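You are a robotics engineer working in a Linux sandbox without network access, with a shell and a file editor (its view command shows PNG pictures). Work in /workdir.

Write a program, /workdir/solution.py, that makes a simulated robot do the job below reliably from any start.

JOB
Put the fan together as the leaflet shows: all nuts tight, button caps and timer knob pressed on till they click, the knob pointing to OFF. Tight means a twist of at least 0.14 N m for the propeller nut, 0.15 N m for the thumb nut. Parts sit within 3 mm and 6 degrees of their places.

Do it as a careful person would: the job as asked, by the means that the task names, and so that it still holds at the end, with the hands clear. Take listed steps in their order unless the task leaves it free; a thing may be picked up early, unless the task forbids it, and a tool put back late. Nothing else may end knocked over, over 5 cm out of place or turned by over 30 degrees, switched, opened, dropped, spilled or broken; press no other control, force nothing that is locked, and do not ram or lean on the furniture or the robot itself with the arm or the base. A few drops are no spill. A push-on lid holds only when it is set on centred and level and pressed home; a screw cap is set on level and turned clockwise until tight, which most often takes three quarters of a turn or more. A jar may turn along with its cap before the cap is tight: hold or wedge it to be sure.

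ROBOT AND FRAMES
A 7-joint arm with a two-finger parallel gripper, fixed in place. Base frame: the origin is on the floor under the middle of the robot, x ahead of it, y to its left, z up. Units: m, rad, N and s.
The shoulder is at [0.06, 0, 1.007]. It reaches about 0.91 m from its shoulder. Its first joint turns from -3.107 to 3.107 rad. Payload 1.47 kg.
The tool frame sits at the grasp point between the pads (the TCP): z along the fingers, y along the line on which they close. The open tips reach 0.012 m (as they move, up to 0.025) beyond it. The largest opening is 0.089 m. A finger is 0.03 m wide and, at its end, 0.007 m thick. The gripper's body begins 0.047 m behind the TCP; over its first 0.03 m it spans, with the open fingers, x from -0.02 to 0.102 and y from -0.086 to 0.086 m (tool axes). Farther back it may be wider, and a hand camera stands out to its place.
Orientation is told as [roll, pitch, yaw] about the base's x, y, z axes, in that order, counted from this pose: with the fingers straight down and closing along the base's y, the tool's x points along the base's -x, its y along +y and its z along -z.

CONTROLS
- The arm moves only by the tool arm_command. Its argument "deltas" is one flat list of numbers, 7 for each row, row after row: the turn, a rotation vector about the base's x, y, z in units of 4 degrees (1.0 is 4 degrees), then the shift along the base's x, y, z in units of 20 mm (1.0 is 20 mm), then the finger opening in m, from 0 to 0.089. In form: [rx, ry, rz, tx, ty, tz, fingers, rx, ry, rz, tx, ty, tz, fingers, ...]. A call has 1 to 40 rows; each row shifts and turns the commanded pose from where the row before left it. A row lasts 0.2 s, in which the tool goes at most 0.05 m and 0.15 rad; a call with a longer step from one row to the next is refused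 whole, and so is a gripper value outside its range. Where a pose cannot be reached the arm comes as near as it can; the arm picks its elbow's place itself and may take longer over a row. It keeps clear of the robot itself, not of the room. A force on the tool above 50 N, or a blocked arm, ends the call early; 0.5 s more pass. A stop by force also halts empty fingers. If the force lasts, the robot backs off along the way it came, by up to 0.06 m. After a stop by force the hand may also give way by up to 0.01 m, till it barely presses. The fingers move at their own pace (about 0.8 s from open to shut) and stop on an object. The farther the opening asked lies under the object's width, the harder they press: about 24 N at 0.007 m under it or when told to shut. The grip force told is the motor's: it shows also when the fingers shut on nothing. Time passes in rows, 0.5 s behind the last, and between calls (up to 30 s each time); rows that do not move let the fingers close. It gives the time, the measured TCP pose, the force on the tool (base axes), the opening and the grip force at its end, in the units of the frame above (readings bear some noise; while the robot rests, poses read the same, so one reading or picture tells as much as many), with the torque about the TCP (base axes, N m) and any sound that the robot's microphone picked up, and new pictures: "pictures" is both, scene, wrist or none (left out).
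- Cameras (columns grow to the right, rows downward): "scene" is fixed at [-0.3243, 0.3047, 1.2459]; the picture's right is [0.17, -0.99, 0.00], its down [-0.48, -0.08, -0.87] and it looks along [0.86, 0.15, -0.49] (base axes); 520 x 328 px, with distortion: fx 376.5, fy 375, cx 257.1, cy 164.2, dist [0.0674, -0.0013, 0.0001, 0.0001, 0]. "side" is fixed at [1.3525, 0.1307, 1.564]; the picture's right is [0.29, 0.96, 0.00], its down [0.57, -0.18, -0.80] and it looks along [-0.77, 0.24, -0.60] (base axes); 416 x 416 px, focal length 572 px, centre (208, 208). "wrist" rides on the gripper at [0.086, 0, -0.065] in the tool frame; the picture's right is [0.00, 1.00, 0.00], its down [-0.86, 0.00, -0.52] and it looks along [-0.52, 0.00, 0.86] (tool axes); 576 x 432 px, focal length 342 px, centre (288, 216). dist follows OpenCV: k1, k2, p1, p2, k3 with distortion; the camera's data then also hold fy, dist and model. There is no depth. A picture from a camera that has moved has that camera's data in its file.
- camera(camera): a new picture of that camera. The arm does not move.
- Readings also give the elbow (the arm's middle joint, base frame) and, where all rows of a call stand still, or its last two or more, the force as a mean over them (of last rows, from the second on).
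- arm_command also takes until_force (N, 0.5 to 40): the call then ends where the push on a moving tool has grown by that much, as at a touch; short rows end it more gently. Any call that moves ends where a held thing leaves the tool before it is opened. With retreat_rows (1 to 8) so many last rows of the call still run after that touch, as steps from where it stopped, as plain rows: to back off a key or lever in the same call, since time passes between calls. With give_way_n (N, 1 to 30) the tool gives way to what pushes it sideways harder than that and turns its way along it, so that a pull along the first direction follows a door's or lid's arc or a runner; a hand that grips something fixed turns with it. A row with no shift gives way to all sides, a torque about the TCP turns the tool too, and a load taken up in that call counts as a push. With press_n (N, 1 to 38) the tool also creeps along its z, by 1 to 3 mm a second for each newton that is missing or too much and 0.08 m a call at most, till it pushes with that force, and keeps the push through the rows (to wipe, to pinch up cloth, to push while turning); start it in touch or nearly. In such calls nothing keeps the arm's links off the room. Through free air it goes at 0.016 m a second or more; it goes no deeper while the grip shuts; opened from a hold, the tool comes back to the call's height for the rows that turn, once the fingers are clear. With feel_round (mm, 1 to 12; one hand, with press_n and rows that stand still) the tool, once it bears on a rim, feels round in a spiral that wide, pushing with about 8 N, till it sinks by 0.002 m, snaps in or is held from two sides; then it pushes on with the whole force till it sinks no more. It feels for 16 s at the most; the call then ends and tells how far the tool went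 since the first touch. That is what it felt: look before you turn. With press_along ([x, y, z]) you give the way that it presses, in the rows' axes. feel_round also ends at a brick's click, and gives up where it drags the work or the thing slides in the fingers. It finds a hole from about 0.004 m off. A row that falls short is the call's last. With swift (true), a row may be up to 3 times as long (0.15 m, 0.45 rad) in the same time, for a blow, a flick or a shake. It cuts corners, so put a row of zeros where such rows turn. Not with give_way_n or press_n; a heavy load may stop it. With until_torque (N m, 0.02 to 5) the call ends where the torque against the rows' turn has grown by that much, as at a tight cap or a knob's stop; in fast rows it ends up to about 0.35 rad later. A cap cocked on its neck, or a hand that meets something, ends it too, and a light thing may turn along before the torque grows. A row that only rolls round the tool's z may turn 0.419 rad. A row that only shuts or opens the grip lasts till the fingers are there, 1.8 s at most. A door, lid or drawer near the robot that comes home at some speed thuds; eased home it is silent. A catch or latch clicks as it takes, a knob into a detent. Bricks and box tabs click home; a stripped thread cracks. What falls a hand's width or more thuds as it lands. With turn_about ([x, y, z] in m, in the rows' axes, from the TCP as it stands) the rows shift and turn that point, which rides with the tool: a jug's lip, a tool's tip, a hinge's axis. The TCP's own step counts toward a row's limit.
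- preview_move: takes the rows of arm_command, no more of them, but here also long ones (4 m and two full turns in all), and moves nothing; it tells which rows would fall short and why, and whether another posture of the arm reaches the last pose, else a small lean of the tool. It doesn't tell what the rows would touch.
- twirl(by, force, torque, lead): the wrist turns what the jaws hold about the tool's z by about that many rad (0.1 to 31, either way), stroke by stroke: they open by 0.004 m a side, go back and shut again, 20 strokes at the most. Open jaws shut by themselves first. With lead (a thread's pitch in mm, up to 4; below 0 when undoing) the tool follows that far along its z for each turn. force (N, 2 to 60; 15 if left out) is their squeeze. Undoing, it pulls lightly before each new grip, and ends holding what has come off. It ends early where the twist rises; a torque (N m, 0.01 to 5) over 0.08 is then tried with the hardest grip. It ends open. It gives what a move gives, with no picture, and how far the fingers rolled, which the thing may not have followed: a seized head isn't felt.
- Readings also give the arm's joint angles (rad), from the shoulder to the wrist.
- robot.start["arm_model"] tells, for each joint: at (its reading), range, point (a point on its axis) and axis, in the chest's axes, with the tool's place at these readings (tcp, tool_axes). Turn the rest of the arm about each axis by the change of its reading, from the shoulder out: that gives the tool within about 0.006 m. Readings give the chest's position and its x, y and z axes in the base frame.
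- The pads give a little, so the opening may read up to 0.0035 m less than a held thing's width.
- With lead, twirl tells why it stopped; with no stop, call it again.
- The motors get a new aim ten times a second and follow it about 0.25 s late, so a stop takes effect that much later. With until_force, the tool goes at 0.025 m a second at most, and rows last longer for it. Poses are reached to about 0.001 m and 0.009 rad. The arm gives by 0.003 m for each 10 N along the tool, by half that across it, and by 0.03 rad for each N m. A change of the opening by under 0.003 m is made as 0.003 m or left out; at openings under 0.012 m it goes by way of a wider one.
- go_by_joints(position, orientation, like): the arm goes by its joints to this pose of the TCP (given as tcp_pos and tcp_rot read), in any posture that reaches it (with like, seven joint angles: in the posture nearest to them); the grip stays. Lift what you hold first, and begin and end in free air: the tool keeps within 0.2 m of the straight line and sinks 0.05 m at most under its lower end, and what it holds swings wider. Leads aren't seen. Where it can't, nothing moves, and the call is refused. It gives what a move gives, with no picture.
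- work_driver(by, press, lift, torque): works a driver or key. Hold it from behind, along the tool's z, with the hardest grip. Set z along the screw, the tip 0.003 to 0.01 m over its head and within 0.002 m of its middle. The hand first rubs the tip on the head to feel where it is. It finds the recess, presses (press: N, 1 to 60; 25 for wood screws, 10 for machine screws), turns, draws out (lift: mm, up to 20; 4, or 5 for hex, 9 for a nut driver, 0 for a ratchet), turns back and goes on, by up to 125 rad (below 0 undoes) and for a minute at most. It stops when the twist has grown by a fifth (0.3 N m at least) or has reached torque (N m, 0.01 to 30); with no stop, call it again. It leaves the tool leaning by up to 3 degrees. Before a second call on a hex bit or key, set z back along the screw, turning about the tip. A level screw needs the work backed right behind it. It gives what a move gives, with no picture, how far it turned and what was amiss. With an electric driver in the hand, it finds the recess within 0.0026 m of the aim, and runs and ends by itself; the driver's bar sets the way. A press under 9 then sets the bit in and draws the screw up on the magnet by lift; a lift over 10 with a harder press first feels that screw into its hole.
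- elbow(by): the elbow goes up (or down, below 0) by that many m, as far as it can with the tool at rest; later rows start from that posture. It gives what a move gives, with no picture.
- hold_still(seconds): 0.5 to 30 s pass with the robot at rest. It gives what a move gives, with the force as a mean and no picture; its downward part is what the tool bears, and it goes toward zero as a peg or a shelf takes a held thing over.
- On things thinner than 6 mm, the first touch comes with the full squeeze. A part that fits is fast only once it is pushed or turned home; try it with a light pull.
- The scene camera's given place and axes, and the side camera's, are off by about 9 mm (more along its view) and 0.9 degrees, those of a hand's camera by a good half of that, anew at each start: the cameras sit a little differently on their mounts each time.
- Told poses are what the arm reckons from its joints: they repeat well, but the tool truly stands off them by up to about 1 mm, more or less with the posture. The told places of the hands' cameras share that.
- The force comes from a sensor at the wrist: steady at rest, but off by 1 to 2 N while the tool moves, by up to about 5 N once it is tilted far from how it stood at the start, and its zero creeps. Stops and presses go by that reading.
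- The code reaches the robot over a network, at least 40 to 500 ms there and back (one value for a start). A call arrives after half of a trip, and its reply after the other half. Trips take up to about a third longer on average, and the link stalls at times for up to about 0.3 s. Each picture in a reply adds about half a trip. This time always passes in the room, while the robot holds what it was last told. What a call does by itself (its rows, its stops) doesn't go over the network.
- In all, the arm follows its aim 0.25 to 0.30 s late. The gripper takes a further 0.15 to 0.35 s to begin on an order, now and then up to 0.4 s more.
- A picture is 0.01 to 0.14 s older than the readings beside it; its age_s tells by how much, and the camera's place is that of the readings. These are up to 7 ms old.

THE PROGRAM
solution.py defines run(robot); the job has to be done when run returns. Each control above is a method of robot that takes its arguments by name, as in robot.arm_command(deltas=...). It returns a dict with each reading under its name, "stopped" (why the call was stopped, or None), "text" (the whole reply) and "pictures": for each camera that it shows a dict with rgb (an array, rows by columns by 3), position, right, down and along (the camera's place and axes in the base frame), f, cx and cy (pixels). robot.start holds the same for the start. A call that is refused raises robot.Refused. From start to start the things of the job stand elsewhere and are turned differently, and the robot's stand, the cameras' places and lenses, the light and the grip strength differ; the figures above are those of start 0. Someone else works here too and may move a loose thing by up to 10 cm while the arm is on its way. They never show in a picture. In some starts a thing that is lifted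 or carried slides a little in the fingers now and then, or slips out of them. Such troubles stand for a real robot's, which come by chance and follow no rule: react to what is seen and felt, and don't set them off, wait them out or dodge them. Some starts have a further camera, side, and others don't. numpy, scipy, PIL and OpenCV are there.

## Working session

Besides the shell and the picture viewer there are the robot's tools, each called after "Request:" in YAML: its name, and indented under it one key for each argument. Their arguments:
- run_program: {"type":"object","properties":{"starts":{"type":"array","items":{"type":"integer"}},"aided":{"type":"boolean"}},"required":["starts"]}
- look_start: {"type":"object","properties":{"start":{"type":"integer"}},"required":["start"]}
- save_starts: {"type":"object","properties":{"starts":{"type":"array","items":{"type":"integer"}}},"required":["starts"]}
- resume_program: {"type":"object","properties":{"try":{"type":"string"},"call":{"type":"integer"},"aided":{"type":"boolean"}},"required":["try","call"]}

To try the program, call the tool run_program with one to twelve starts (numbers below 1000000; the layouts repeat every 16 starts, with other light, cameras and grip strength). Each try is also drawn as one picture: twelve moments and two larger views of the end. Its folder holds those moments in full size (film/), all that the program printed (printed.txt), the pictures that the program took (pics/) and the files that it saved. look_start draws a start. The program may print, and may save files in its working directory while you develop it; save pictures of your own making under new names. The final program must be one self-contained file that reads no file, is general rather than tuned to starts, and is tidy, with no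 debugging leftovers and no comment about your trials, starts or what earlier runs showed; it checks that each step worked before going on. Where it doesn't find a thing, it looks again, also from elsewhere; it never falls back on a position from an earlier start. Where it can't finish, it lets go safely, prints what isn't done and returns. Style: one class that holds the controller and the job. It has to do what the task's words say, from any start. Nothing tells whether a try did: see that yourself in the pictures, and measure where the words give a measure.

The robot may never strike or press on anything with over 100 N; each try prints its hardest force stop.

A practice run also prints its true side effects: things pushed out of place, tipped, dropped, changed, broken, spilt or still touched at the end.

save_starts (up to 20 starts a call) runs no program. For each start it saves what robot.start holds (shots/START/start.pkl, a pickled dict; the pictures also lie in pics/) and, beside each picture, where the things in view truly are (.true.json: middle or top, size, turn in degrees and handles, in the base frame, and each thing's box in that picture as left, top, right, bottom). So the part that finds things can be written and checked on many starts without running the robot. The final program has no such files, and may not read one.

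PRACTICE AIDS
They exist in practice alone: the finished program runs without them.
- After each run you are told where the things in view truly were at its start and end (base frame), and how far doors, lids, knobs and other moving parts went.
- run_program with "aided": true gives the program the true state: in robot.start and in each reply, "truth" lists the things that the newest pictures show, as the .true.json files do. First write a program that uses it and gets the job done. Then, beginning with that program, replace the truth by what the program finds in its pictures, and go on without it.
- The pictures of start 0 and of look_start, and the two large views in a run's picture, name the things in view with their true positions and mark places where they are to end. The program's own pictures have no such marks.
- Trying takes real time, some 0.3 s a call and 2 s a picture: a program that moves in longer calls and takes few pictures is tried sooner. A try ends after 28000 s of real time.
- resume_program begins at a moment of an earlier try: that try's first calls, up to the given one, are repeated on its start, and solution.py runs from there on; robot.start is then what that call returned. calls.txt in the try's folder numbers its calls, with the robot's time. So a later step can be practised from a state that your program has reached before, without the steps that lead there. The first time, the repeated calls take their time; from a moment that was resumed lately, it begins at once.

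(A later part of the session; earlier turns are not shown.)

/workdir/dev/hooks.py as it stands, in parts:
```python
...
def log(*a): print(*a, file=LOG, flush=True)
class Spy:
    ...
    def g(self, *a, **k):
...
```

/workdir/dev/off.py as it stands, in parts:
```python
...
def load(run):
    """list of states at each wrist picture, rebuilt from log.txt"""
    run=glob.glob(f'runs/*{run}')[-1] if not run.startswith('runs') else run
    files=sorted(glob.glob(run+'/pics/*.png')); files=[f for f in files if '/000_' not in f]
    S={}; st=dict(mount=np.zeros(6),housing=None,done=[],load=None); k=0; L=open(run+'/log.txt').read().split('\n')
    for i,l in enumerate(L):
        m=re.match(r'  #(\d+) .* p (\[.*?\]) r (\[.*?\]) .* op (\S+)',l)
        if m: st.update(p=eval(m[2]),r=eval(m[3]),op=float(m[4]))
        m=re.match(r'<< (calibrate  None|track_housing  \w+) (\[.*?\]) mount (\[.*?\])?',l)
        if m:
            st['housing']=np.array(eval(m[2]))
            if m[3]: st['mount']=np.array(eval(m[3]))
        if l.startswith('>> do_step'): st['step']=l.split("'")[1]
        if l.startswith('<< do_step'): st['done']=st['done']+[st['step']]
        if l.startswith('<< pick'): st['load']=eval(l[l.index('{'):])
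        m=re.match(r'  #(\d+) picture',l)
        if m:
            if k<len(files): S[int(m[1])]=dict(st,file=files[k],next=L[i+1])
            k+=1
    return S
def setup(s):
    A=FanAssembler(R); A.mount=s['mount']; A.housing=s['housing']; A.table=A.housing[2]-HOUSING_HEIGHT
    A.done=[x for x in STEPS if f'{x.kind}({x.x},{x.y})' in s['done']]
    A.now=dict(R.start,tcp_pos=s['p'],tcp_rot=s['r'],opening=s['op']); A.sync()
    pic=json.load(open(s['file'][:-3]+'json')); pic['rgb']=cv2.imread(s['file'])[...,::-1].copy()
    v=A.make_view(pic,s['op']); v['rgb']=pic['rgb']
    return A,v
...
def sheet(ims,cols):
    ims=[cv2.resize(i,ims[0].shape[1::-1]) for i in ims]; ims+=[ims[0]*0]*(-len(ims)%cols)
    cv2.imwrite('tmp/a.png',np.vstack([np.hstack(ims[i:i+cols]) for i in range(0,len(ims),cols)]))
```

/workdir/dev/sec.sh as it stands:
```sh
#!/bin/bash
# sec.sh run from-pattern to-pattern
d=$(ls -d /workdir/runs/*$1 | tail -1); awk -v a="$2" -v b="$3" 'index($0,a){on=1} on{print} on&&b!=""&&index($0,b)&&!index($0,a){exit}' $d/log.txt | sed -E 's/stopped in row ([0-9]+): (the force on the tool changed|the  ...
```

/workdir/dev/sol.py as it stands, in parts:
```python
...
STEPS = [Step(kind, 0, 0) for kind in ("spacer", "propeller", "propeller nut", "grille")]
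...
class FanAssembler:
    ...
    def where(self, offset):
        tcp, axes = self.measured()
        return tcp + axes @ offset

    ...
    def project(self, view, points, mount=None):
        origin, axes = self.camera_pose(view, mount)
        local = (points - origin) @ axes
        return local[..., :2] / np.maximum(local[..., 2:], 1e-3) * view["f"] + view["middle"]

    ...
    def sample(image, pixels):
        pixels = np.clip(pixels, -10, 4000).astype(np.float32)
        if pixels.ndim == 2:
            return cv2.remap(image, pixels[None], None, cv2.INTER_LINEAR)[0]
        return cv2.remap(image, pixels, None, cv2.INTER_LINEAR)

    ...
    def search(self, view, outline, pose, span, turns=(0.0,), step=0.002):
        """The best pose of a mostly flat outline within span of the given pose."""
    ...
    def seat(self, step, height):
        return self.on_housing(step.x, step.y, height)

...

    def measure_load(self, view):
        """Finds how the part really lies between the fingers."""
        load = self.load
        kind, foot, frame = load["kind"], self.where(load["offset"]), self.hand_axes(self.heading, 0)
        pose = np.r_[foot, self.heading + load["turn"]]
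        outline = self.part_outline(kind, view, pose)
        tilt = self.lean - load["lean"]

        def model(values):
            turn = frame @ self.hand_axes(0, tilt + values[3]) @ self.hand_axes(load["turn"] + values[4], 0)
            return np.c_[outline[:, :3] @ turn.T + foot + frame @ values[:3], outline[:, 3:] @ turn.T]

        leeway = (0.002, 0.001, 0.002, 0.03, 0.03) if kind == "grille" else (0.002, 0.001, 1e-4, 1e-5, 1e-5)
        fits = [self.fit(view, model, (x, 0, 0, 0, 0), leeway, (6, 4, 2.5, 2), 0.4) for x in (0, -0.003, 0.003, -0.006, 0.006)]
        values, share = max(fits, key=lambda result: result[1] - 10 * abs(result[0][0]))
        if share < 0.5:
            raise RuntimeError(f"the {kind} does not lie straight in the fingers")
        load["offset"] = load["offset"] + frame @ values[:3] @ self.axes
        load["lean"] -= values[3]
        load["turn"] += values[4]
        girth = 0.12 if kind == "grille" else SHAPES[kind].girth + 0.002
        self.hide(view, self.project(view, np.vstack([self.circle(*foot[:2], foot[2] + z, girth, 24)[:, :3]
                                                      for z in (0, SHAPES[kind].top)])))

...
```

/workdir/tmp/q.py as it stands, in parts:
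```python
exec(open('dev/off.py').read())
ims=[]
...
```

View /workdir/tmp/a.png

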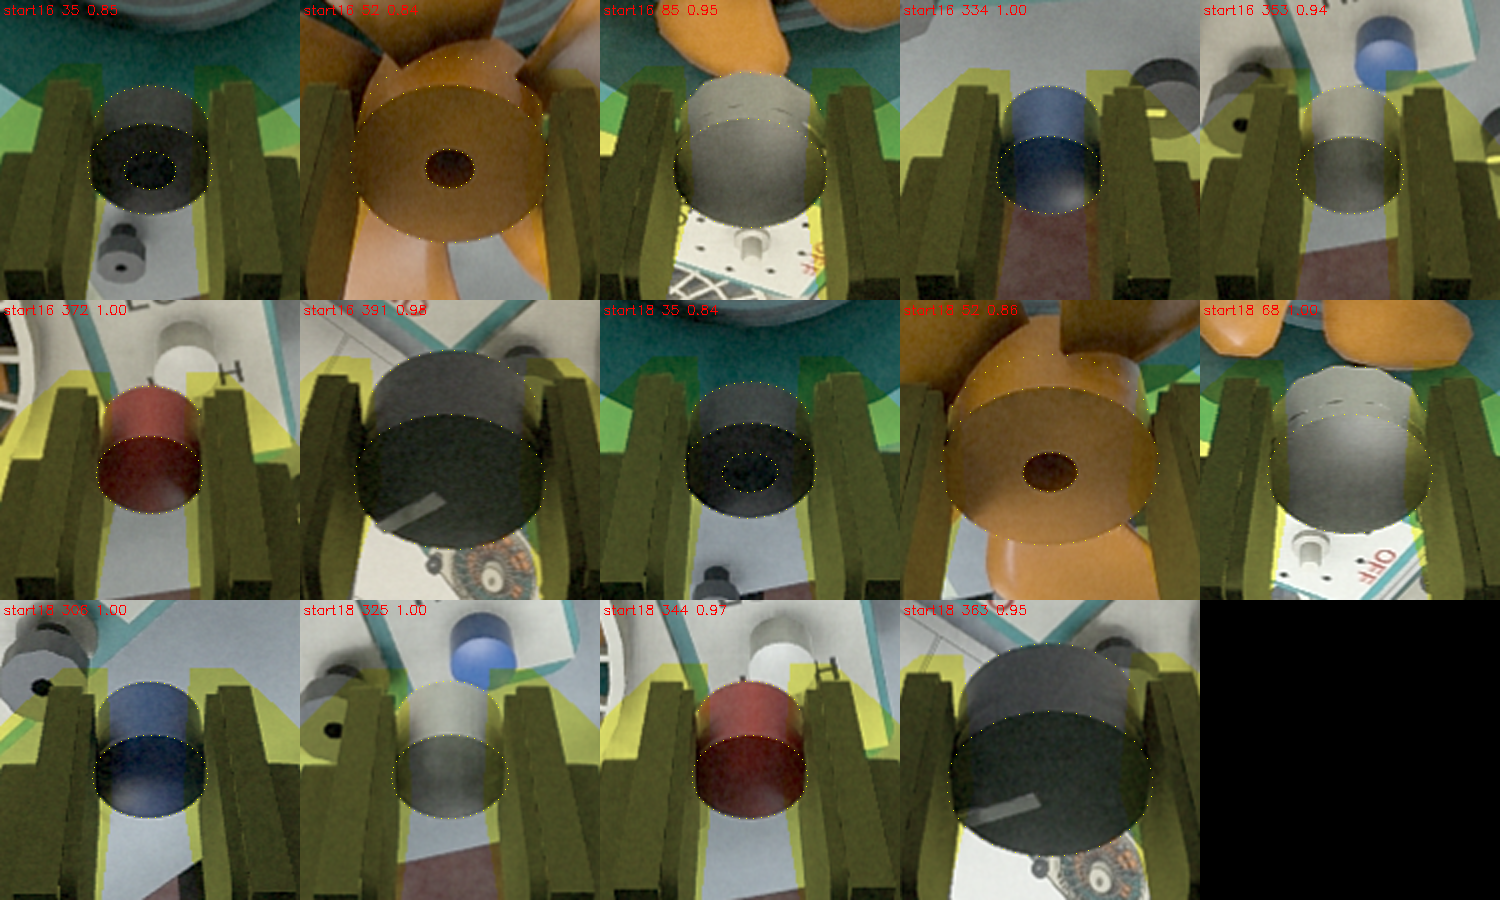

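```bash
cd /workdir && cat > tmp/v.py <<'EOF'
exec(open('dev/off.py').read())
ims=[]
def pointer(A,v,pose):
    t=np.arange(-52,53)*0.00025; g=np.dstack(np.meshgrid(t,t)); 
    im=A.sample(v['image'],A.project(v,np.dstack([g,np.full(g.shape[:2],0.0175)])+pose[:3])).mean(2)
    ins=np.linalg.norm(g,axis=2)<0.013
    top=np.percentile(im[ins],98.5); med=np.median(im[ins])
    w=np.clip(im-(top+med)/2,0,None)*ins
    c=np.average(g[ins],axis=0,weights=w[ins]); C=np.cov(g[ins].T,aweights=w[ins]); val,vec=np.linalg.eigh(C); d=vec[:,1]*np.sign(vec[:,1]@c)
    return np.arctan2(d[1],d[0]),np.arctan2(c[1],c[0]),top/med,np.sqrt(val)*1000,im
for run in ['028_start16','028_start18']:
    S=load(run)
    for n,s in S.items():
        if s.get('step','').startswith('knob'):
            A,v=setup(s); L=s['load']
            if 'measure_load' in s['next']: pose=np.r_[A.where(np.array(L['offset'])),0]
            elif L['kind']=='knob': pose=np.r_[A.seat(STEPS[-1],0.005),0]
            else: pose=np.r_[[t for t in [eval(re.search(r"'pose': (\[.*?\])",l)[1]) for l in open(glob.glob('runs/'+run)[0]+'/log.txt') if "seen_close [{'kind': 'knob" in l]][0]]
            a,b,c,e,im=pointer(A,v,pose); print(run,n,'line %.1f centroid %.1f'%(np.degrees(a)-90,np.degrees(b)-90),round(c,1),e,'head %.1f'%np.degrees(A.heading),s['next'][:40])
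            ims.append(cv2.resize(cv2.cvtColor(np.clip(im*2,0,255).astype(np.uint8)[::-1],cv2.COLOR_GRAY2BGR),None,fx=2,fy=2)); cv2.putText(ims[-1],str(n),(3,14),0,0.5,(0,0,255))
sheet(ims,7)
EOF
python tmp/v.py; grep -h "TRUTH" runs/028_start18/log.txt | tail -7 | cut -c1-250
```

```text
028_start16 384 line 82.7 centroid 89.4 3.1 [0.7534 2.7785] head 45.6 << pointer  [3.0303, 3.3589] 
028_start16 386 line 82.2 centroid -268.1 4.9 [0.7996 2.7541] head 45.1 << pointer  [3.1048, 5.2498] 
028_start16 391 line -10.1 centroid 5.1 4.3 [0.8356 2.5947] head 312.4 << measure_load  None {'kind': 'knob', '
028_start16 396 line -10.9 centroid -7.7 3.5 [0.7933 3.1234] head 312.0 << pointer  [1.4508, 3.9358] 
028_start16 400 line -3.9 centroid 6.3 5.8 [0.7697 2.7859] head 341.3 << pointer  [1.6665, 5.9011] 
028_start16 404 line -10.1 centroid -3.2 5.4 [0.8287 2.868 ] head 335.4 << pointer  [1.4858, 5.7447] 
028_start16 408 line -5.5 centroid 5.4 5.8 [0.7594 3.1299] head 340.3 << pointer  [1.6349, 5.5297] 
028_start16 412 line -10.5 centroid -1.5 6.0 [0.8001 3.1445] head 336.1 << pointer  [1.5504, 6.3847] 
028_start16 422 line -9.7 centroid -12.1 3.1 [0.7617 2.9829] head 60.9 << track_housing  True [0.2848, 0.5618, 
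028_start18 356 line 70.5 centroid 77.5 3.2 [0.7346 2.9188] head 47.9 << pointer  [2.9087, 3.386] 
028_start18 358 line 71.0 centroid 82.9 4.8 [0.7568 2.7831] head 47.9 << pointer  [2.9173, 4.4567] 
028_start18 363 line -26.3 centroid -10.2 4.3 [0.8296 2.8246] head 309.9 << measure_load  None {'kind': 'knob', '
028_start18 368 line -28.8 centroid -23.6 3.5 [0.8138 3.0991] head 310.0 << pointer  [1.1555, 3.8384] 
028_start18 372 line -5.5 centroid 2.9 4.9 [0.7587 3.0475] head 349.8 << pointer  [1.6261, 5.852] 
028_start18 376 line -9.6 centroid -2.4 5.9 [0.762  3.0824] head 336.3 << pointer  [1.4983, 5.9228] 
028_start18 380 line -8.6 centroid -1.0 6.0 [0.7764 2.8306] head 340.1 << pointer  [1.5125, 5.8311] 
028_start18 384 line -6.0 centroid 1.0 5.3 [0.7738 3.1856] head 339.6 << pointer  [1.6187, 5.5715] 
028_start18 388 line -9.9 centroid -3.5 5.7 [0.778  3.0374] head 336.7 << pointer  [1.5804, 6.4306] 
028_start18 392 line -11.4 centroid -2.5 5.3 [0.7811 2.8605] head 337.8 << pointer  [1.5292, 5.2675] 
028_start18 402 line -10.9 centroid -14.1 3.1 [0.7722 3.0285] head 64.4 << track_housing  True [0.2352, 0.5646, 
<< height_on_place  0.0039 TRUTH [0.352, 0.564] z 0.809 yaw -180.0 tilt 0 shares [0.78, 0.77, 0.75, 0.29, 0.38]
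<< still_there [{'kind': 'knob', 'pose': [0.3981, 0.3744, 0.7403, 0.0], 'score': 3.8125}] True TRUTH [0.398, 0.374] z 0.74 yaw 71.0 tilt 0 shares [0.77, 0.75, 0.29, 0.38, 0.94]
<< seen_close [{'kind': 'knob', 'pose': [0.3985, 0.3747, 0.7403, 0.0], 'score': 3.8125}] True TRUTH [0.398, 0.374] z 0.74 yaw 71.0 tilt 0 shares [0.75, 0.29, 0.38, 0.94, 0.67]
<< measure_load  None {'kind': 'knob', 'offset': [-0.0003, -0.0004, -0.03], 'lean': 0.0, 'turn': -0.8366} foot [0.3523, 0.6141, 0.8858] yaw -98.0 TRUTH [0.352, 0.615] z 0.886 yaw -27.0 tilt 0 shares [0.53, 0.47, 0.55, 0.21, 0.28]
<< track_housing  True [0.2348, 0.5649, 0.8058, -0.0231] mount  TRUTH [0.263, 0.564] z 0.74 yaw -1.0 tilt 0 shares [0.55, 0.21, 0.28, 0.81, 0.81]
<< track_housing  True [0.2352, 0.5646, 0.8058, -0.0213] mount  TRUTH [0.263, 0.564] z 0.74 yaw -1.0 tilt 0 shares [0.69, 0.6, 0.5, 0.68, 0.68]
<< height_on_place  0.003 TRUTH [0.353, 0.614] z 0.809 yaw -11.0 tilt 0 shares [0.68, 0.74, 0.73, 0.78, 0.32]
```

View /workdir/tmp/a.png

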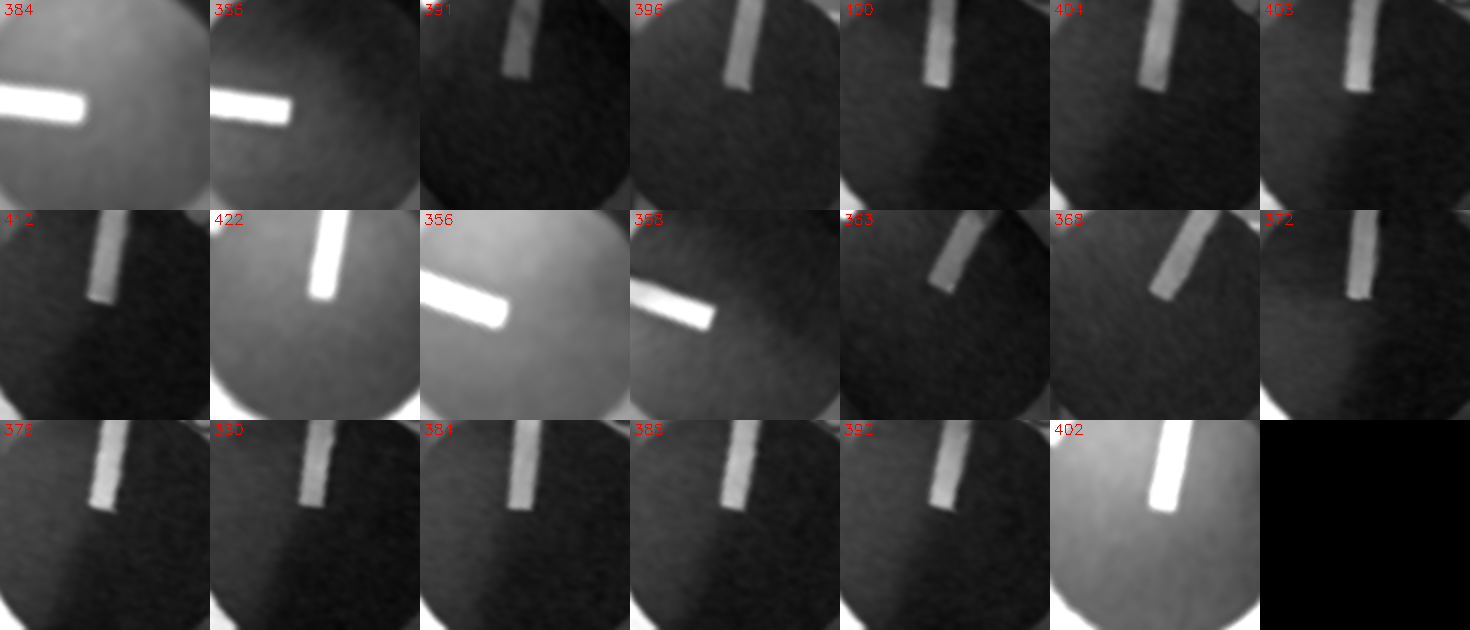

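```bash
cd /workdir && dev/sec.sh 028_start24 ">> start_thread" "do_step ['thumb nut(0.071,-0.071" 175 | grep -v "still_there\|seen_close\|descend \|track_h" | sed -E 's/ r \[[-0-9.]+, / r [/; s/\{until_torque: 0.15\}/UT/; s/\{until_force: 4\}/UF/' 
```

```text
>> start_thread [propeller nut(0,0)] t 142.4
  #72 150.8 37 {press_n: 4} p [0.3353, 0.6159, 0.834] r [0.0, 1.896] F [-2.8, -3.3, 4.0] T 0.03 op 0.0269 27.0  
  #73 151.8 1  p [0.3352, 0.6158, 0.8339] r [-0.002, 1.894] F [-1.6, -1.6, 2.6] T 0.0 op 0.0269 27.1  
  #74 153.1 3  p [0.3352, 0.6158, 0.8339] r [-0.002, 1.894] F [-2.1, -2.2, 2.9] T 0.02 op 0.0269 26.7  
  #75 154.0 1  p [0.3352, 0.6158, 0.8339] r [-0.002, 1.894] F [-1.9, -1.9, 1.5] T 0.01 op 0.0269 26.7  
  #76 155.4 3  p [0.3352, 0.6158, 0.8339] r [-0.002, 1.894] F [-1.9, -1.7, 1.4] T 0.01 op 0.0269 26.9  
  #77 156.3 1  p [0.3352, 0.6158, 0.8339] r [-0.002, 1.894] F [-1.9, -1.7, -0.7] T -0.01 op 0.0269 26.3  
  #78 157.7 3  p [0.3352, 0.6158, 0.8339] r [-0.002, 1.894] F [-2.0, -1.8, -0.7] T -0.01 op 0.0269 27.3  
  #79 158.6 1  p [0.3352, 0.6158, 0.8339] r [-0.002, 1.894] F [-1.9, -1.7, -3.2] T -0.01 op 0.0269 26.3  
  #80 160.0 3  p [0.3352, 0.6158, 0.8339] r [-0.002, 1.894] F [-2.0, -1.8, -3.3] T -0.02 op 0.0269 26.8  
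  #81 160.9 1  p [0.3353, 0.6159, 0.8339] r [-0.002, 1.894] F [-3.1, -3.8, 0.8] T -0.02 op 0.0269 26.3  
<< holds_fast  True 
<< start_thread  None 
  #82 162.9 2  p [0.3353, 0.6159, 0.834] r [-0.002, 1.894] F [-0.5, 0.2, 0.2] T 0.0 op 0.0395 0.0  
>> screw_down [propeller nut(0,0), -0.0011, 0.0] t 162.9
  #83 168.4 15  p [0.3359, 0.6151, 0.8324] r [-0.002, 0.405] F [1.5, -1.0, 0.1] T -0.02 op 0.0272 27.2  
  #84 171.8 13 UT p [0.3355, 0.615, 0.8315] r [-0.003, 1.887] F [1.0, -0.4, 0.1] T 0.01 op 0.0272 27.0  
  #85 177.6 15  p [0.336, 0.6152, 0.8318] r [0.0, 0.403] F [1.0, -2.3, 0.6] T -0.01 op 0.0277 27.4  
  #86 180.9 13 UT p [0.3355, 0.6151, 0.8306] r [-0.002, 1.887] F [1.0, -0.8, -0.3] T 0.01 op 0.0272 26.8  
  #87 186.7 15  p [0.3357, 0.6153, 0.8302] r [-0.001, 0.408] F [1.2, -1.4, 0.3] T -0.02 op 0.0277 27.8  
  #88 190.0 13 UT p [0.3354, 0.6153, 0.8291] r [-0.004, 1.887] F [-0.1, -0.6, 0.3] T -0.01 op 0.0277 27.4  
  #89 195.0 15  p [0.3356, 0.6154, 0.8291] r [-0.002, 0.403] F [0.1, -1.3, 0.4] T 0.02 op 0.028 23.2  
  #90 198.3 13 UT p [0.3356, 0.6151, 0.8282] r [0.0, 1.885] F [0.3, -0.2, 0.1] T 0.01 op 0.028 23.1  
  #91 203.5 15  p [0.336, 0.6154, 0.8284] r [0.0, 0.41] F [-0.3, -1.9, 0.6] T 0.03 op 0.028 22.3  
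  #92 206.8 13 UT p [0.3355, 0.6152, 0.8272] r [-0.004, 1.89] F [0.3, 0.3, 0.2] T -0.01 op 0.028 22.7  
  #93 212.7 15  p [0.3359, 0.6152, 0.8279] r [-0.003, 0.408] F [0.9, -2.1, 0.0] T 0.03 op 0.0277 27.6  
  #94 216.1 13 UT p [0.3355, 0.6155, 0.827] r [0.0, 1.885] F [1.1, 0.7, -0.1] T 0.01 op 0.0277 27.6  
  #95 221.7 15  p [0.3358, 0.6152, 0.8265] r [-0.005, 0.407] F [0.7, -1.8, 0.0] T 0.02 op 0.0272 27.1  
  #96 224.8 13 UT p [0.3349, 0.6151, 0.8257] r [-0.005, 3.032] F [-0.9, 0.7, -0.3] T 0.01 op 0.0269 23.9 STOP r12 the torque grew
>> tighten [propeller nut(0,0), [0.3351, 0.6151, 0.7994], [-1.2498, -1.1498, -1.0498, -0.9498, -0.8498, -0.7498, -0.6498, -0.5498, -0.4498, -0.3498, -0.2498, -0.1498, -0.0498,
  #97 229.6 12  p [0.3351, 0.6149, 0.8282] r [0.005, 0.406] F [-0.6, 0.6, 0.1] T 0.01 op 0.028 27.7  
  #98 230.6 1  p [0.335, 0.6149, 0.8281] r [0.006, 0.31] F [-0.4, 0.6, -0.3] T 0.1 op 0.028 27.2  
<< twist  0.0998 
  #99 231.5 1  p [0.3351, 0.6149, 0.8282] r [-0.002, 0.209] F [-0.2, 0.9, -0.4] T 0.07 op 0.0277 26.5  
<< twist  0.0699 
  #100 232.4 1  p [0.335, 0.6149, 0.8282] r [0.0, 0.11] F [-0.5, 0.3, 0.0] T 0.07 op 0.0269 25.6  
<< twist  0.0699 
  #101 233.3 1  p [0.335, 0.6149, 0.8282] r [0.0, 0.013] F [-0.4, 1.1, -0.2] T 0.07 op 0.0269 24.1  
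<< twist  0.0698 
  #102 234.3 1  p [0.3349, 0.615, 0.8281] r [0.0, -0.084] F [-0.5, 0.6, -0.3] T 0.34 op 0.0269 25.4  
<< twist  0.3398 
<< tighten  True 
<< screw_down  None 
  #103 235.9 2  p [0.3352, 0.615, 0.8282] r [0.0, -0.094] F [-0.4, 0.1, -0.2] T 0.0 op 0.04 0.0  
  #104 237.0 2  p [0.3353, 0.6148, 0.9097] r [0.002, -0.094] F [-0.9, -0.1, -1.3] T 0.01 op 0.04 0.1  
  #105 241.0 16  p [0.3381, 0.6209, 0.9184] r [0.103, -1.991] F [-0.3, 0.2, -0.3] T 0.0 op 0.04 0.1  
<< height_on_place  -0.0068 TRUTH [0.335, 0.615] z 0.798 yaw -158.0 tilt 0 shares [0.9, 0.19, 0.29, 0.25, 0.19]
<< do_step  None 
>> do_step [grille(0,0)] t 241.0
  #107 244.2 8  p [0.5947, 0.6562, 0.9303] r [0.681, -2.253] F [-0.3, -0.4, 0.2] T 0.02 op 0.0521 0.0  
  #109 250.8 4 UF p [0.5944, 0.6548, 0.8194] r [0.679, -2.26] F [-0.5, -0.1, 0.2] T -0.02 op 0.0521 0.2  
  #111 253.4 2 UF p [0.5935, 0.6564, 0.7853] r [0.679, -2.252] F [-0.6, 0.0, -0.1] T -0.02 op 0.0521 0.1  
  #112 255.2 2  p [0.5938, 0.6561, 0.7853] r [0.679, -2.252] F [-0.8, 0.1, 0.8] T -0.04 op 0.0395 22.2  
  #113 256.9 4  p [0.5938, 0.6559, 0.9296] r [0.679, -2.252] F [-0.7, 0.0, -1.0] T -0.04 op 0.0395 22.8  
<< pick  None {kind: grille, offset: [-0.0214, -0.0, -0.0398], lean: 0.68, turn: -0.8913}
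  #114 259.0 7  p [0.3293, 0.609, 0.9304] r [0.679, -2.25] F [-0.5, 0.0, -0.8] T -0.01 op 0.0395 22.4  
<< measure_load  None {kind: grille, offset: [-0.0214, -0.0, -0.0405], lean: 0.6788, turn: -0.8967} foot [0.3347, 0.6158, 0.8855] yaw -0.3 TRUTH [0.335, 0.616] z 0.885 yaw 0.0
  #116 262.6 3 UF p [0.3304, 0.608, 0.8769] r [0.679, -2.252] F [-0.5, 0.0, -1.1] T -0.02 op 0.0395 22.5  
  #117 263.9 3  p [0.3304, 0.6081, 0.8773] r [0.679, -2.252] F [-0.5, 0.0, -1.0] T -0.03 op 0.0395 22.7  
  #118 266.3 2 UF p [0.3303, 0.608, 0.8516] r [0.679, -2.252] F [-0.5, -0.5, 0.7] T 0.04 op 0.0395 22.7 STOP r2 the force on the tool changed
  #119 268.0 2  p [0.3302, 0.6081, 0.8516] r [0.679, -2.252] F [-0.9, -0.3, 0.1] T -0.04 op 0.0521 0.0  
  #120 269.1 2  p [0.3291, 0.6077, 0.9148] r [0.679, -2.252] F [-0.9, 0.1, -0.1] T -0.05 op 0.0521 0.1  
  #121 271.1 6  p [0.3373, 0.6212, 0.9414] r [0.099, -1.993] F [-0.3, 0.3, 0.0] T 0.01 op 0.0521 0.1  
<< height_on_place  -0.0003 TRUTH [0.336, 0.616] z 0.806 yaw 0.0 tilt 0 shares [0.84, 0.86, 0.87, 0.55, 0.33]
<< do_step  None 
>> do_step [thumb nut(-0.071,-0.071)] t 271.1
  #123 273.7 6  p [0.1978, 0.5608, 0.922] r [0.004, -2.609] F [-0.4, 0.4, -0.1] T 0.0 op 0.0361 0.1  
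  #125 280.3 4 UF p [0.1977, 0.5614, 0.8123] r [-0.007, -2.609] F [-0.4, 0.2, 0.0] T 0.02 op 0.0361 0.0  
  #127 283.0 2 UF p [0.198, 0.5615, 0.7765] r [0.002, -2.609] F [-0.5, 0.5, -0.1] T 0.02 op 0.0361 0.0  
  #128 284.8 2  p [0.1979, 0.5613, 0.7765] r [0.002, -2.618] F [-0.6, 0.5, -0.1] T 0.02 op 0.0249 24.8  
  #129 286.3 4  p [0.198, 0.5603, 0.9209] r [0.002, -2.618] F [-0.3, 0.3, -0.6] T 0.01 op 0.0249 24.8  
<< pick  None {kind: thumb nut, offset: [-0.0003, -0.0, -0.0356], lean: 0.0, turn: -0.5298}
  #130 292.1 25  p [0.2629, 0.5445, 0.9208] r [0.002, 0.468] F [-0.5, 0.3, -0.2] T 0.01 op 0.0249 25.0  
!! measure_load the thumb nut does not lie straight in the fingers
!! do_step the thumb nut does not lie straight in the fingers
>> put_back [] t 292.1
  #132 298.3 25  p [0.1983, 0.5613, 0.9212] r [0.006, -2.607] F [-0.6, 0.5, 0.1] T 0.01 op 0.0249 25.1  
  #133 305.4 5 UF p [0.1984, 0.5616, 0.7764] r [0.006, -2.606] F [-0.4, 0.6, 0.5] T 0.01 op 0.0249 24.9 STOP r5 the force on the tool changed
  #134 307.0 2  p [0.1984, 0.5616, 0.7764] r [0.006, -2.606] F [-0.4, 0.5, 0.0] T 0.01 op 0.0361 0.1  
<< put_back  None 
  #135 307.9 1  p [0.1984, 0.5616, 0.7764] r [0.006, -2.606] F [-0.4, 0.5, 0.0] T 0.01 op 0.0361 0.0  
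>> do_step [thumb nut(-0.071,-0.071)] t 307.9
  #136 309.6 3  p [0.1985, 0.5611, 0.9108] r [0.006, -2.606] F [0.1, 0.3, -0.6] T 0.0 op 0.0361 0.0  
  #137 310.7 2  p [0.1979, 0.5608, 0.922] r [-0.003, -2.616] F [-0.3, 0.3, -0.3] T 0.01 op 0.0361 0.0  
  #139 317.2 4 UF p [0.1991, 0.5616, 0.8116] r [-0.003, -2.615] F [-0.4, 0.4, 0.1] T 0.02 op 0.0361 0.1  
  #141 319.9 2 UF p [0.1978, 0.5619, 0.7769] r [0.004, -2.606] F [-0.1, 0.4, 0.2] T 0.01 op 0.0361 0.0  
  #142 321.6 2  p [0.1978, 0.562, 0.7773] r [0.005, -2.606] F [0.1, 0.3, 0.3] T 0.01 op 0.0249 25.2  
  #143 323.3 4  p [0.1983, 0.5623, 0.9236] r [0.005, -2.607] F [0.0, 0.4, 0.1] T 0.01 op 0.0249 25.1  
<< pick  None {kind: thumb nut, offset: [0.0004, -0.0, -0.0364], lean: 0.0, turn: -0.5289}
  #144 329.1 25  p [0.2634, 0.5451, 0.9225] r [0.003, 0.471] F [-0.2, 0.5, -0.3] T 0.01 op 0.0249 25.2  
<< measure_load  None {kind: thumb nut, offset: [0.0012, -0.0, -0.0364], lean: 0.0, turn: -0.5289} foot [0.2623, 0.5445, 0.8861] yaw 176.7 TRUTH [0.262, 0.545] z 0.885 yaw -14
  #146 333.0 3 UF p [0.2655, 0.5451, 0.8689] r [0.003, 0.469] F [-0.2, 0.7, 0.2] T 0.02 op 0.0249 24.9  
  #147 334.3 3  p [0.2655, 0.5451, 0.8689] r [0.003, 0.469] F [-0.2, 0.5, 0.2] T 0.02 op 0.0249 24.6  
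  #148 336.0 2 UF p [0.2654, 0.5453, 0.8594] r [-0.004, 0.478] F [-0.1, 0.1, 0.7] T 0.02 op 0.0249 25.6 STOP r2 the force on the tool changed
  #149 342.3 8 {press_n: 10, feel_round: 4} p [0.2641, 0.5425, 0.8521] r [-0.017, 0.462] F [0.4, -0.5, 0.0] T 0.0 op 0.0249 24.0 STOP r8 it sank and bearsnt since the f
>> start_thread [thumb nut(-0.071,-0.071)] t 342.3
  #150 350.6 37 {press_n: 4} p [0.2638, 0.5431, 0.8504] r [-0.004, 1.949] F [0.1, -1.7, 4.3] T 0.04 op 0.0232 27.3  
<< start_thread  None 
  #151 352.8 2  p [0.2638, 0.5431, 0.8504] r [-0.003, 1.948] F [-0.4, 0.6, -0.3] T 0.01 op 0.0364 0.1  
>> screw_down [thumb nut(-0.071,-0.071), 0.0076, 0.0] t 352.8
  #152 358.0 15  p [0.2654, 0.5436, 0.8483] r [0.002, 0.47] F [1.7, -2.4, 0.7] T 0.02 op 0.0232 26.8  
  #153 361.4 13 UT p [0.2631, 0.5453, 0.8472] r [0.003, 1.958] F [-0.5, -1.4, -0.2] T -0.01 op 0.0232 27.7  
  #154 367.1 15  p [0.2649, 0.5445, 0.8474] r [0.003, 0.471] F [1.5, -1.8, 0.4] T 0.01 op 0.0232 26.7  
  #155 370.6 13 UT p [0.2627, 0.5459, 0.8467] r [0.0, 1.962] F [-1.6, 1.6, -0.6] T 0.0 op 0.0232 26.7  
  #156 376.1 15  p [0.2641, 0.545, 0.8472] r [0.003, 0.473] F [1.7, -1.4, -0.1] T 0.01 op 0.0232 26.6  
  #157 379.5 13 UT p [0.2628, 0.5457, 0.8465] r [0.0, 1.958] F [-2.7, -1.3, -0.3] T 0.01 op 0.0232 26.6  
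  #158 385.0 15  p [0.2635, 0.5449, 0.8465] r [0.002, 0.471] F [1.5, -1.3, -0.2] T -0.02 op 0.0241 27.3  
  #159 388.4 13 UT p [0.2629, 0.5454, 0.8456] r [0.002, 1.959] F [0.1, -3.2, 0.5] T 0.04 op 0.0232 26.0  
  #160 394.6 15  p [0.2639, 0.545, 0.8462] r [0.004, 0.469] F [1.6, -1.2, -0.6] T 0.0 op 0.0235 27.7  
  #161 398.1 13 UT p [0.2626, 0.5456, 0.8453] r [0.0, 1.959] F [-0.8, 2.4, -0.2] T -0.01 op 0.0232 26.5  
  #162 403.6 15  p [0.264, 0.5452, 0.8458] r [0.002, 0.471] F [1.5, -0.9, -0.5] T -0.01 op 0.0235 27.4  
  #163 406.9 13 UT p [0.2628, 0.5457, 0.8445] r [0.002, 1.956] F [-0.3, 3.2, -0.5] T -0.02 op 0.0232 26.0  
  #164 412.6 15  p [0.2635, 0.5449, 0.846] r [0.002, 0.475] F [1.8, -1.1, -0.4] T -0.01 op 0.0241 27.4  
  #165 416.0 13 UT p [0.2628, 0.5456, 0.8451] r [0.0, 1.955] F [-0.3, -2.4, 0.0] T 0.0 op 0.0232 26.1  
  #166 422.1 15  p [0.264, 0.5451, 0.8463] r [0.007, 0.469] F [1.4, -0.7, -0.4] T 0.03 op 0.0232 26.1  
  #167 423.6 13 UT p [0.2633, 0.5446, 0.8459] r [0.003, -0.241] F [0.5, 0.6, -0.4] T -0.15 op 0.0232 25.8 STOP r5 the torque grew
>> tighten [thumb nut(-0.071,-0.071), [0.264, 0.545, 0.8114], [-1.1873, -1.0873, -0.9873, -0.8873, -0.7873, -0.6873, -0.5873, -0.4873, -0.3873, -0.2873, -0.1873, -0.0873, 0.01
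  #168 427.6 5  p [0.2644, 0.5453, 0.8481] r [0.0, 0.478] F [0.0, 0.9, -0.4] T 0.07 op 0.0235 27.8  
  #169 428.5 1  p [0.2645, 0.5451, 0.8481] r [0.0, 0.379] F [-0.3, 2.0, -0.4] T 0.24 op 0.0235 27.2  
<< twist  0.2411 
  #170 429.4 1  p [0.2645, 0.545, 0.848] r [0.002, 0.283] F [0.0, 0.6, -0.2] T 0.27 op 0.0235 27.3  
<< twist  0.2703 
<< tighten  True 
<< screw_down  None 
  #171 431.0 2  p [0.2645, 0.545, 0.8481] r [0.002, 0.274] F [-0.4, 0.9, -0.2] T 0.0 op 0.0356 0.2  
  #172 432.1 2  p [0.2646, 0.5449, 0.9115] r [0.0, 0.272] F [0.1, 1.1, -0.5] T 0.01 op 0.0356 0.0  
  #173 436.5 18  p [0.2672, 0.5511, 0.941] r [0.105, -1.922] F [-0.4, 1.1, -0.3] T 0.0 op 0.0356 0.0  
<< height_on_place  0.0065 TRUTH [0.263, 0.545] z 0.81 yaw 177.0 tilt 0 shares [0.75, 0.76, 0.28, 0.35, 0.29]
<< do_step  None 
>> do_step [thumb nut(0.071,0.071)] t 436.5
  #175 439.1 5  p [0.3559, 0.433, 0.926] r [0.435, -2.171] F [-0.2, 0.6, -0.4] T -0.02 op 0.0356 0.1  
  #177 445.3 4 UF p [0.3548, 0.4328, 0.8161] r [0.443, -2.169] F [-0.2, 0.7, -0.2] T -0.02 op 0.0356 0.1  
  #179 448.0 2 UF p [0.3546, 0.4323, 0.7804] r [0.443, -2.171] F [-0.2, 0.6, -0.3] T -0.03 op 0.0356 0.0  
  #180 449.8 2  p [0.3544, 0.4322, 0.7805] r [0.443, -2.169] F [-0.2, 0.5, -0.3] T -0.02 op 0.0244 24.0  
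  #181 451.3 4  p [0.3549, 0.4317, 0.9251] r [0.442, -2.169] F [0.0, 0.5, -0.5] T 0.0 op 0.0244 24.0  
<< pick  None {kind: thumb nut, offset: [-0.0134, -0.0, -0.0374], lean: 0.44, turn: -0.972}
  #182 454.1 9  p [0.4078, 0.6823, 0.925] r [0.443, -1.141] F [-0.4, 0.4, 0.0] T 0.0 op 0.0244 24.0  
<< measure_load  None {kind: thumb nut, offset: [-0.0129, -0.0001, -0.0377], lean: 0.44, turn: -0.972} foot [0.406, 0.6864, 0.8854] yaw 58.9 TRUTH [0.405, 0.687] z 0.885 yaw -
  #184 457.8 3 UF p [0.4068, 0.6821, 0.8719] r [0.436, -1.131] F [-0.1, 0.3, -0.2] T 0.01 op 0.0244 24.6  
  #185 459.1 3  p [0.4069, 0.682, 0.8724] r [0.435, -1.131] F [-0.2, 0.3, -0.5] T 0.01 op 0.0244 24.1  
  #186 461.1 2 UF p [0.4072, 0.6827, 0.8558] r [0.438, -1.136] F [-0.6, -0.1, -0.2] T 0.02 op 0.0241 22.8 STOP r2 the force on the tool changed
>> start_thread [thumb nut(0.071,0.071)] t 461.1
  #187 464.7 14 {press_n: 4} p [0.4016, 0.6854, 0.8552] r [0.447, -2.943] F [-2.2, -1.6, 4.6] T 0.0 op 0.0232 27.3  
<< start_thread  None 
  #188 466.7 2  p [0.4017, 0.6854, 0.8552] r [0.445, -2.941] F [-0.3, 0.6, -0.4] T -0.03 op 0.0364 0.0  
>> screw_down [thumb nut(0.071,0.071), 0.0092, 0.44] t 466.7
  #189 471.9 17  p [0.4068, 0.6833, 0.8521] r [0.433, -1.135] F [1.0, 0.6, -0.4] T 0.0 op 0.0244 23.6  
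  #190 477.1 15 UT p [0.4014, 0.6856, 0.8517] r [0.436, -2.93] F [-0.5, 0.1, -0.4] T -0.04 op 0.0232 24.5  
  #191 482.6 17  p [0.4068, 0.6828, 0.8529] r [0.44, -1.133] F [0.2, 1.0, -0.6] T -0.01 op 0.0249 23.5  
  #192 487.2 15 UT p [0.4016, 0.6854, 0.8526] r [0.438, -2.937] F [-0.1, 0.7, 0.8] T -0.04 op 0.0244 23.6  
  #193 492.8 17  p [0.4066, 0.6826, 0.8521] r [0.433, -1.14] F [1.3, 1.6, -0.7] T 0.0 op 0.0249 25.9  
  #194 496.5 15 UT p [0.4014, 0.6856, 0.8518] r [0.433, -2.937] F [-0.1, 0.7, -0.7] T -0.03 op 0.0249 25.7  
  #195 501.9 17  p [0.4066, 0.6832, 0.8516] r [0.433, -1.133] F [0.3, 0.9, -0.5] T 0.04 op 0.0241 22.1  
  #196 505.6 15 UT p [0.4021, 0.6856, 0.8514] r [0.44, -2.934] F [0.1, 0.0, -0.3] T -0.02 op 0.0232 26.6  
  #197 511.2 17  p [0.4064, 0.6831, 0.8523] r [0.44, -1.134] F [0.2, 1.0, 0.4] T -0.01 op 0.0244 22.9  
  #198 514.9 15 UT p [0.4019, 0.6856, 0.8518] r [0.436, -2.937] F [-0.4, 0.9, 1.0] T -0.04 op 0.0232 24.9  
  #199 520.5 17  p [0.4066, 0.6827, 0.8513] r [0.442, -1.14] F [2.2, 1.6, -0.5] T -0.02 op 0.0249 23.0  
  #200 524.2 15 UT p [0.4011, 0.6854, 0.851] r [0.433, -2.934] F [-1.1, 1.3, -0.4] T -0.03 op 0.0244 22.1  
  #201 529.8 17  p [0.4064, 0.6834, 0.851] r [0.438, -1.136] F [-0.2, 0.8, -0.4] T 0.02 op 0.0249 23.6  
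  #202 533.5 15 UT p [0.4022, 0.6854, 0.8509] r [0.437, -2.939] F [-0.2, 0.9, -0.2] T -0.02 op 0.0249 24.3  
  #203 539.1 17  p [0.4061, 0.6832, 0.8508] r [0.44, -1.134] F [-0.5, 0.1, -0.2] T 0.08 op 0.0244 23.4  
  #204 542.8 15 UT p [0.4021, 0.6855, 0.8505] r [0.44, -2.934] F [-0.4, 0.3, 0.0] T -0.03 op 0.0241 22.5  
  #205 549.1 17  p [0.4063, 0.683, 0.8507] r [0.44, -1.139] F [0.3, 1.2, -0.7] T 0.01 op 0.0235 27.7  
  #206 552.9 15 UT p [0.4019, 0.6852, 0.8506] r [0.44, -2.932] F [0.0, 1.2, -0.6] T 0.0 op 0.0232 26.0  
  #207 558.2 17  p [0.4061, 0.6831, 0.8509] r [0.438, -1.133] F [0.5, 0.3, -0.1] T 0.04 op 0.0249 22.8  
  #208 562.0 15 UT p [0.4017, 0.6854, 0.8509] r [0.438, -2.936] F [0.3, 0.7, -0.3] T -0.05 op 0.0244 23.2  
  #209 567.6 17  p [0.4064, 0.6826, 0.8509] r [0.438, -1.133] F [-0.7, 0.2, -0.2] T 0.03 op 0.0249 25.7  
  #210 571.3 15 UT p [0.4017, 0.6853, 0.8506] r [0.431, -2.936] F [-0.2, -0.4, -0.1] T 0.0 op 0.0249 25.6  
  #211 577.4 17  p [0.406, 0.6833, 0.8498] r [0.438, -1.134] F [-0.3, 0.1, -0.3] T 0.04 op 0.0232 27.3  
  #212 581.2 15 UT p [0.4024, 0.6851, 0.8494] r [0.44, -2.941] F [-1.5, -0.6, 0.0] T -0.02 op 0.0232 26.8  
  #213 586.7 17  p [0.4059, 0.6838, 0.8503] r [0.433, -1.14] F [-0.7, 0.4, 0.3] T 0.03 op 0.0244 22.8  
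  #214 590.5 15 UT p [0.4022, 0.6851, 0.8499] r [0.435, -2.941] F [-0.5, 0.9, -0.1] T -0.05 op 0.0232 25.1  
  #215 596.0 17  p [0.4057, 0.6838, 0.8492] r [0.436, -1.138] F [-0.7, 0.2, -0.6] T 0.04 op 0.0249 23.1  
  #216 600.3 15 UT p [0.4023, 0.6853, 0.8493] r [0.437, -2.932] F [1.0, -0.9, -0.4] T -0.04 op 0.0232 25.3  
  #217 605.9 17  p [0.4062, 0.6829, 0.8495] r [0.44, -1.136] F [-0.6, -0.2, -0.2] T 0.03 op 0.0249 23.3  
  #218 609.6 15 UT p [0.4018, 0.6851, 0.8492] r [0.438, -2.939] F [0.9, 0.2, -0.2] T 0.03 op 0.0244 22.6  
  #219 615.0 17  p [0.4063, 0.6826, 0.8498] r [0.436, -1.136] F [-0.2, 0.2, 0.6] T 0.04 op 0.0249 25.8  
  #220 618.9 15 UT p [0.4015, 0.6852, 0.8496] r [0.438, -2.938] F [0.7, 1.1, -0.1] T -0.02 op 0.0249 26.4  
  #221 625.0 17  p [0.406, 0.6832, 0.8492] r [0.44, -1.136] F [-1.9, 1.3, -0.6] T 0.01 op 0.0232 27.0  
  #222 628.9 15 UT p [0.4022, 0.6852, 0.8488] r [0.436, -2.938] F [0.6, -1.3, -0.3] T -0.05 op 0.0232 27.2  
  #223 634.4 17  p [0.4059, 0.6831, 0.8485] r [0.436, -1.135] F [-0.5, 0.3, -0.5] T 0.02 op 0.0244 23.4  
  #224 638.7 15 UT p [0.4018, 0.685, 0.8486] r [0.433, -2.936] F [-0.3, -1.0, -0.5] T -0.03 op 0.0232 25.2  
  #225 644.2 17  p [0.4063, 0.6824, 0.8483] r [0.44, -1.134] F [0.2, -2.0, 0.1] T 0.0 op 0.0249 23.5  
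  #226 647.9 15 UT p [0.4014, 0.685, 0.848] r [0.438, -2.937] F [0.0, -0.9, -0.4] T -0.04 op 0.0232 25.8  
  #227 653.5 17  p [0.4064, 0.6828, 0.848] r [0.44, -1.138] F [-1.4, -1.4, -0.4] T 0.02 op 0.0249 23.5  
  #228 658.8 15 UT p [0.4015, 0.6849, 0.8481] r [0.435, -2.934] F [-0.1, 0.0, -0.5] T 0.0 op 0.0241 27.4  
  #229 664.9 17  p [0.406, 0.683, 0.8495] r [0.436, -1.136] F [0.6, 0.4, 1.1] T 0.05 op 0.0249 25.1  
  #230 669.1 15 UT p [0.402, 0.6851, 0.8487] r [0.436, -2.931] F [0.5, 0.6, 0.2] T 0.01 op 0.0232 26.5 STOP r15 the torque grew
>> tighten [thumb nut(0.071,0.071), [0.4054, 0.6861, 0.8114], [0.2044, 0.3044, 0.4044, 0.5044, 0.6044, 0.7044, 0.8044, 0.9044, 1.0044, 1.1044, 1.2044, 1.3044, 1.4044, 1.5044, 
  #231 674.4 17  p [0.4062, 0.6827, 0.8513] r [0.44, -1.136] F [-1.7, -1.2, -0.4] T 0.01 op 0.0244 22.9  
  #232 676.1 1  p [0.4059, 0.6825, 0.8512] r [0.442, -1.243] F [-2.1, 1.4, -0.5] T 0.0 op 0.0241 27.2  
<< twist  -0.0068 
  #233 677.1 1  p [0.4059, 0.682, 0.8514] r [0.435, -1.333] F [-2.2, -2.1, -0.8] T 0.12 op 0.0232 25.5  
<< twist  0.11 
  #234 678.0 1  p [0.4054, 0.6821, 0.8513] r [0.438, -1.433] F [-1.5, -2.1, -0.7] T 0.25 op 0.0232 25.6  
<< twist  0.2441 
  #235 679.0 1  p [0.4051, 0.682, 0.8511] r [0.44, -1.529] F [-1.1, -1.5, -0.5] T 0.27 op 0.0232 25.1  
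<< twist  0.266 
<< tighten  True 
<< screw_down  None 
  #236 680.5 2  p [0.4054, 0.6821, 0.8516] r [0.44, -1.541] F [0.2, 0.3, -0.8] T 0.03 op 0.0353 0.0  
  #237 682.0 2  p [0.4055, 0.6826, 0.9156] r [0.44, -1.539] F [0.3, -0.1, 0.0] T 0.02 op 0.0353 0.2  
  #238 683.7 5  p [0.3956, 0.666, 0.9389] r [0.372, -2.035] F [0.2, 0.6, -0.4] T 0.01 op 0.0353 0.0  
<< height_on_place  0.0055 TRUTH [0.404, 0.686] z 0.81 yaw -154.0 tilt 0 shares [0.86, 0.83, 0.76, 0.69, 0.62]
<< do_step  None 
>> do_step [thumb nut(0.071,-0.071)] t 683.7
```

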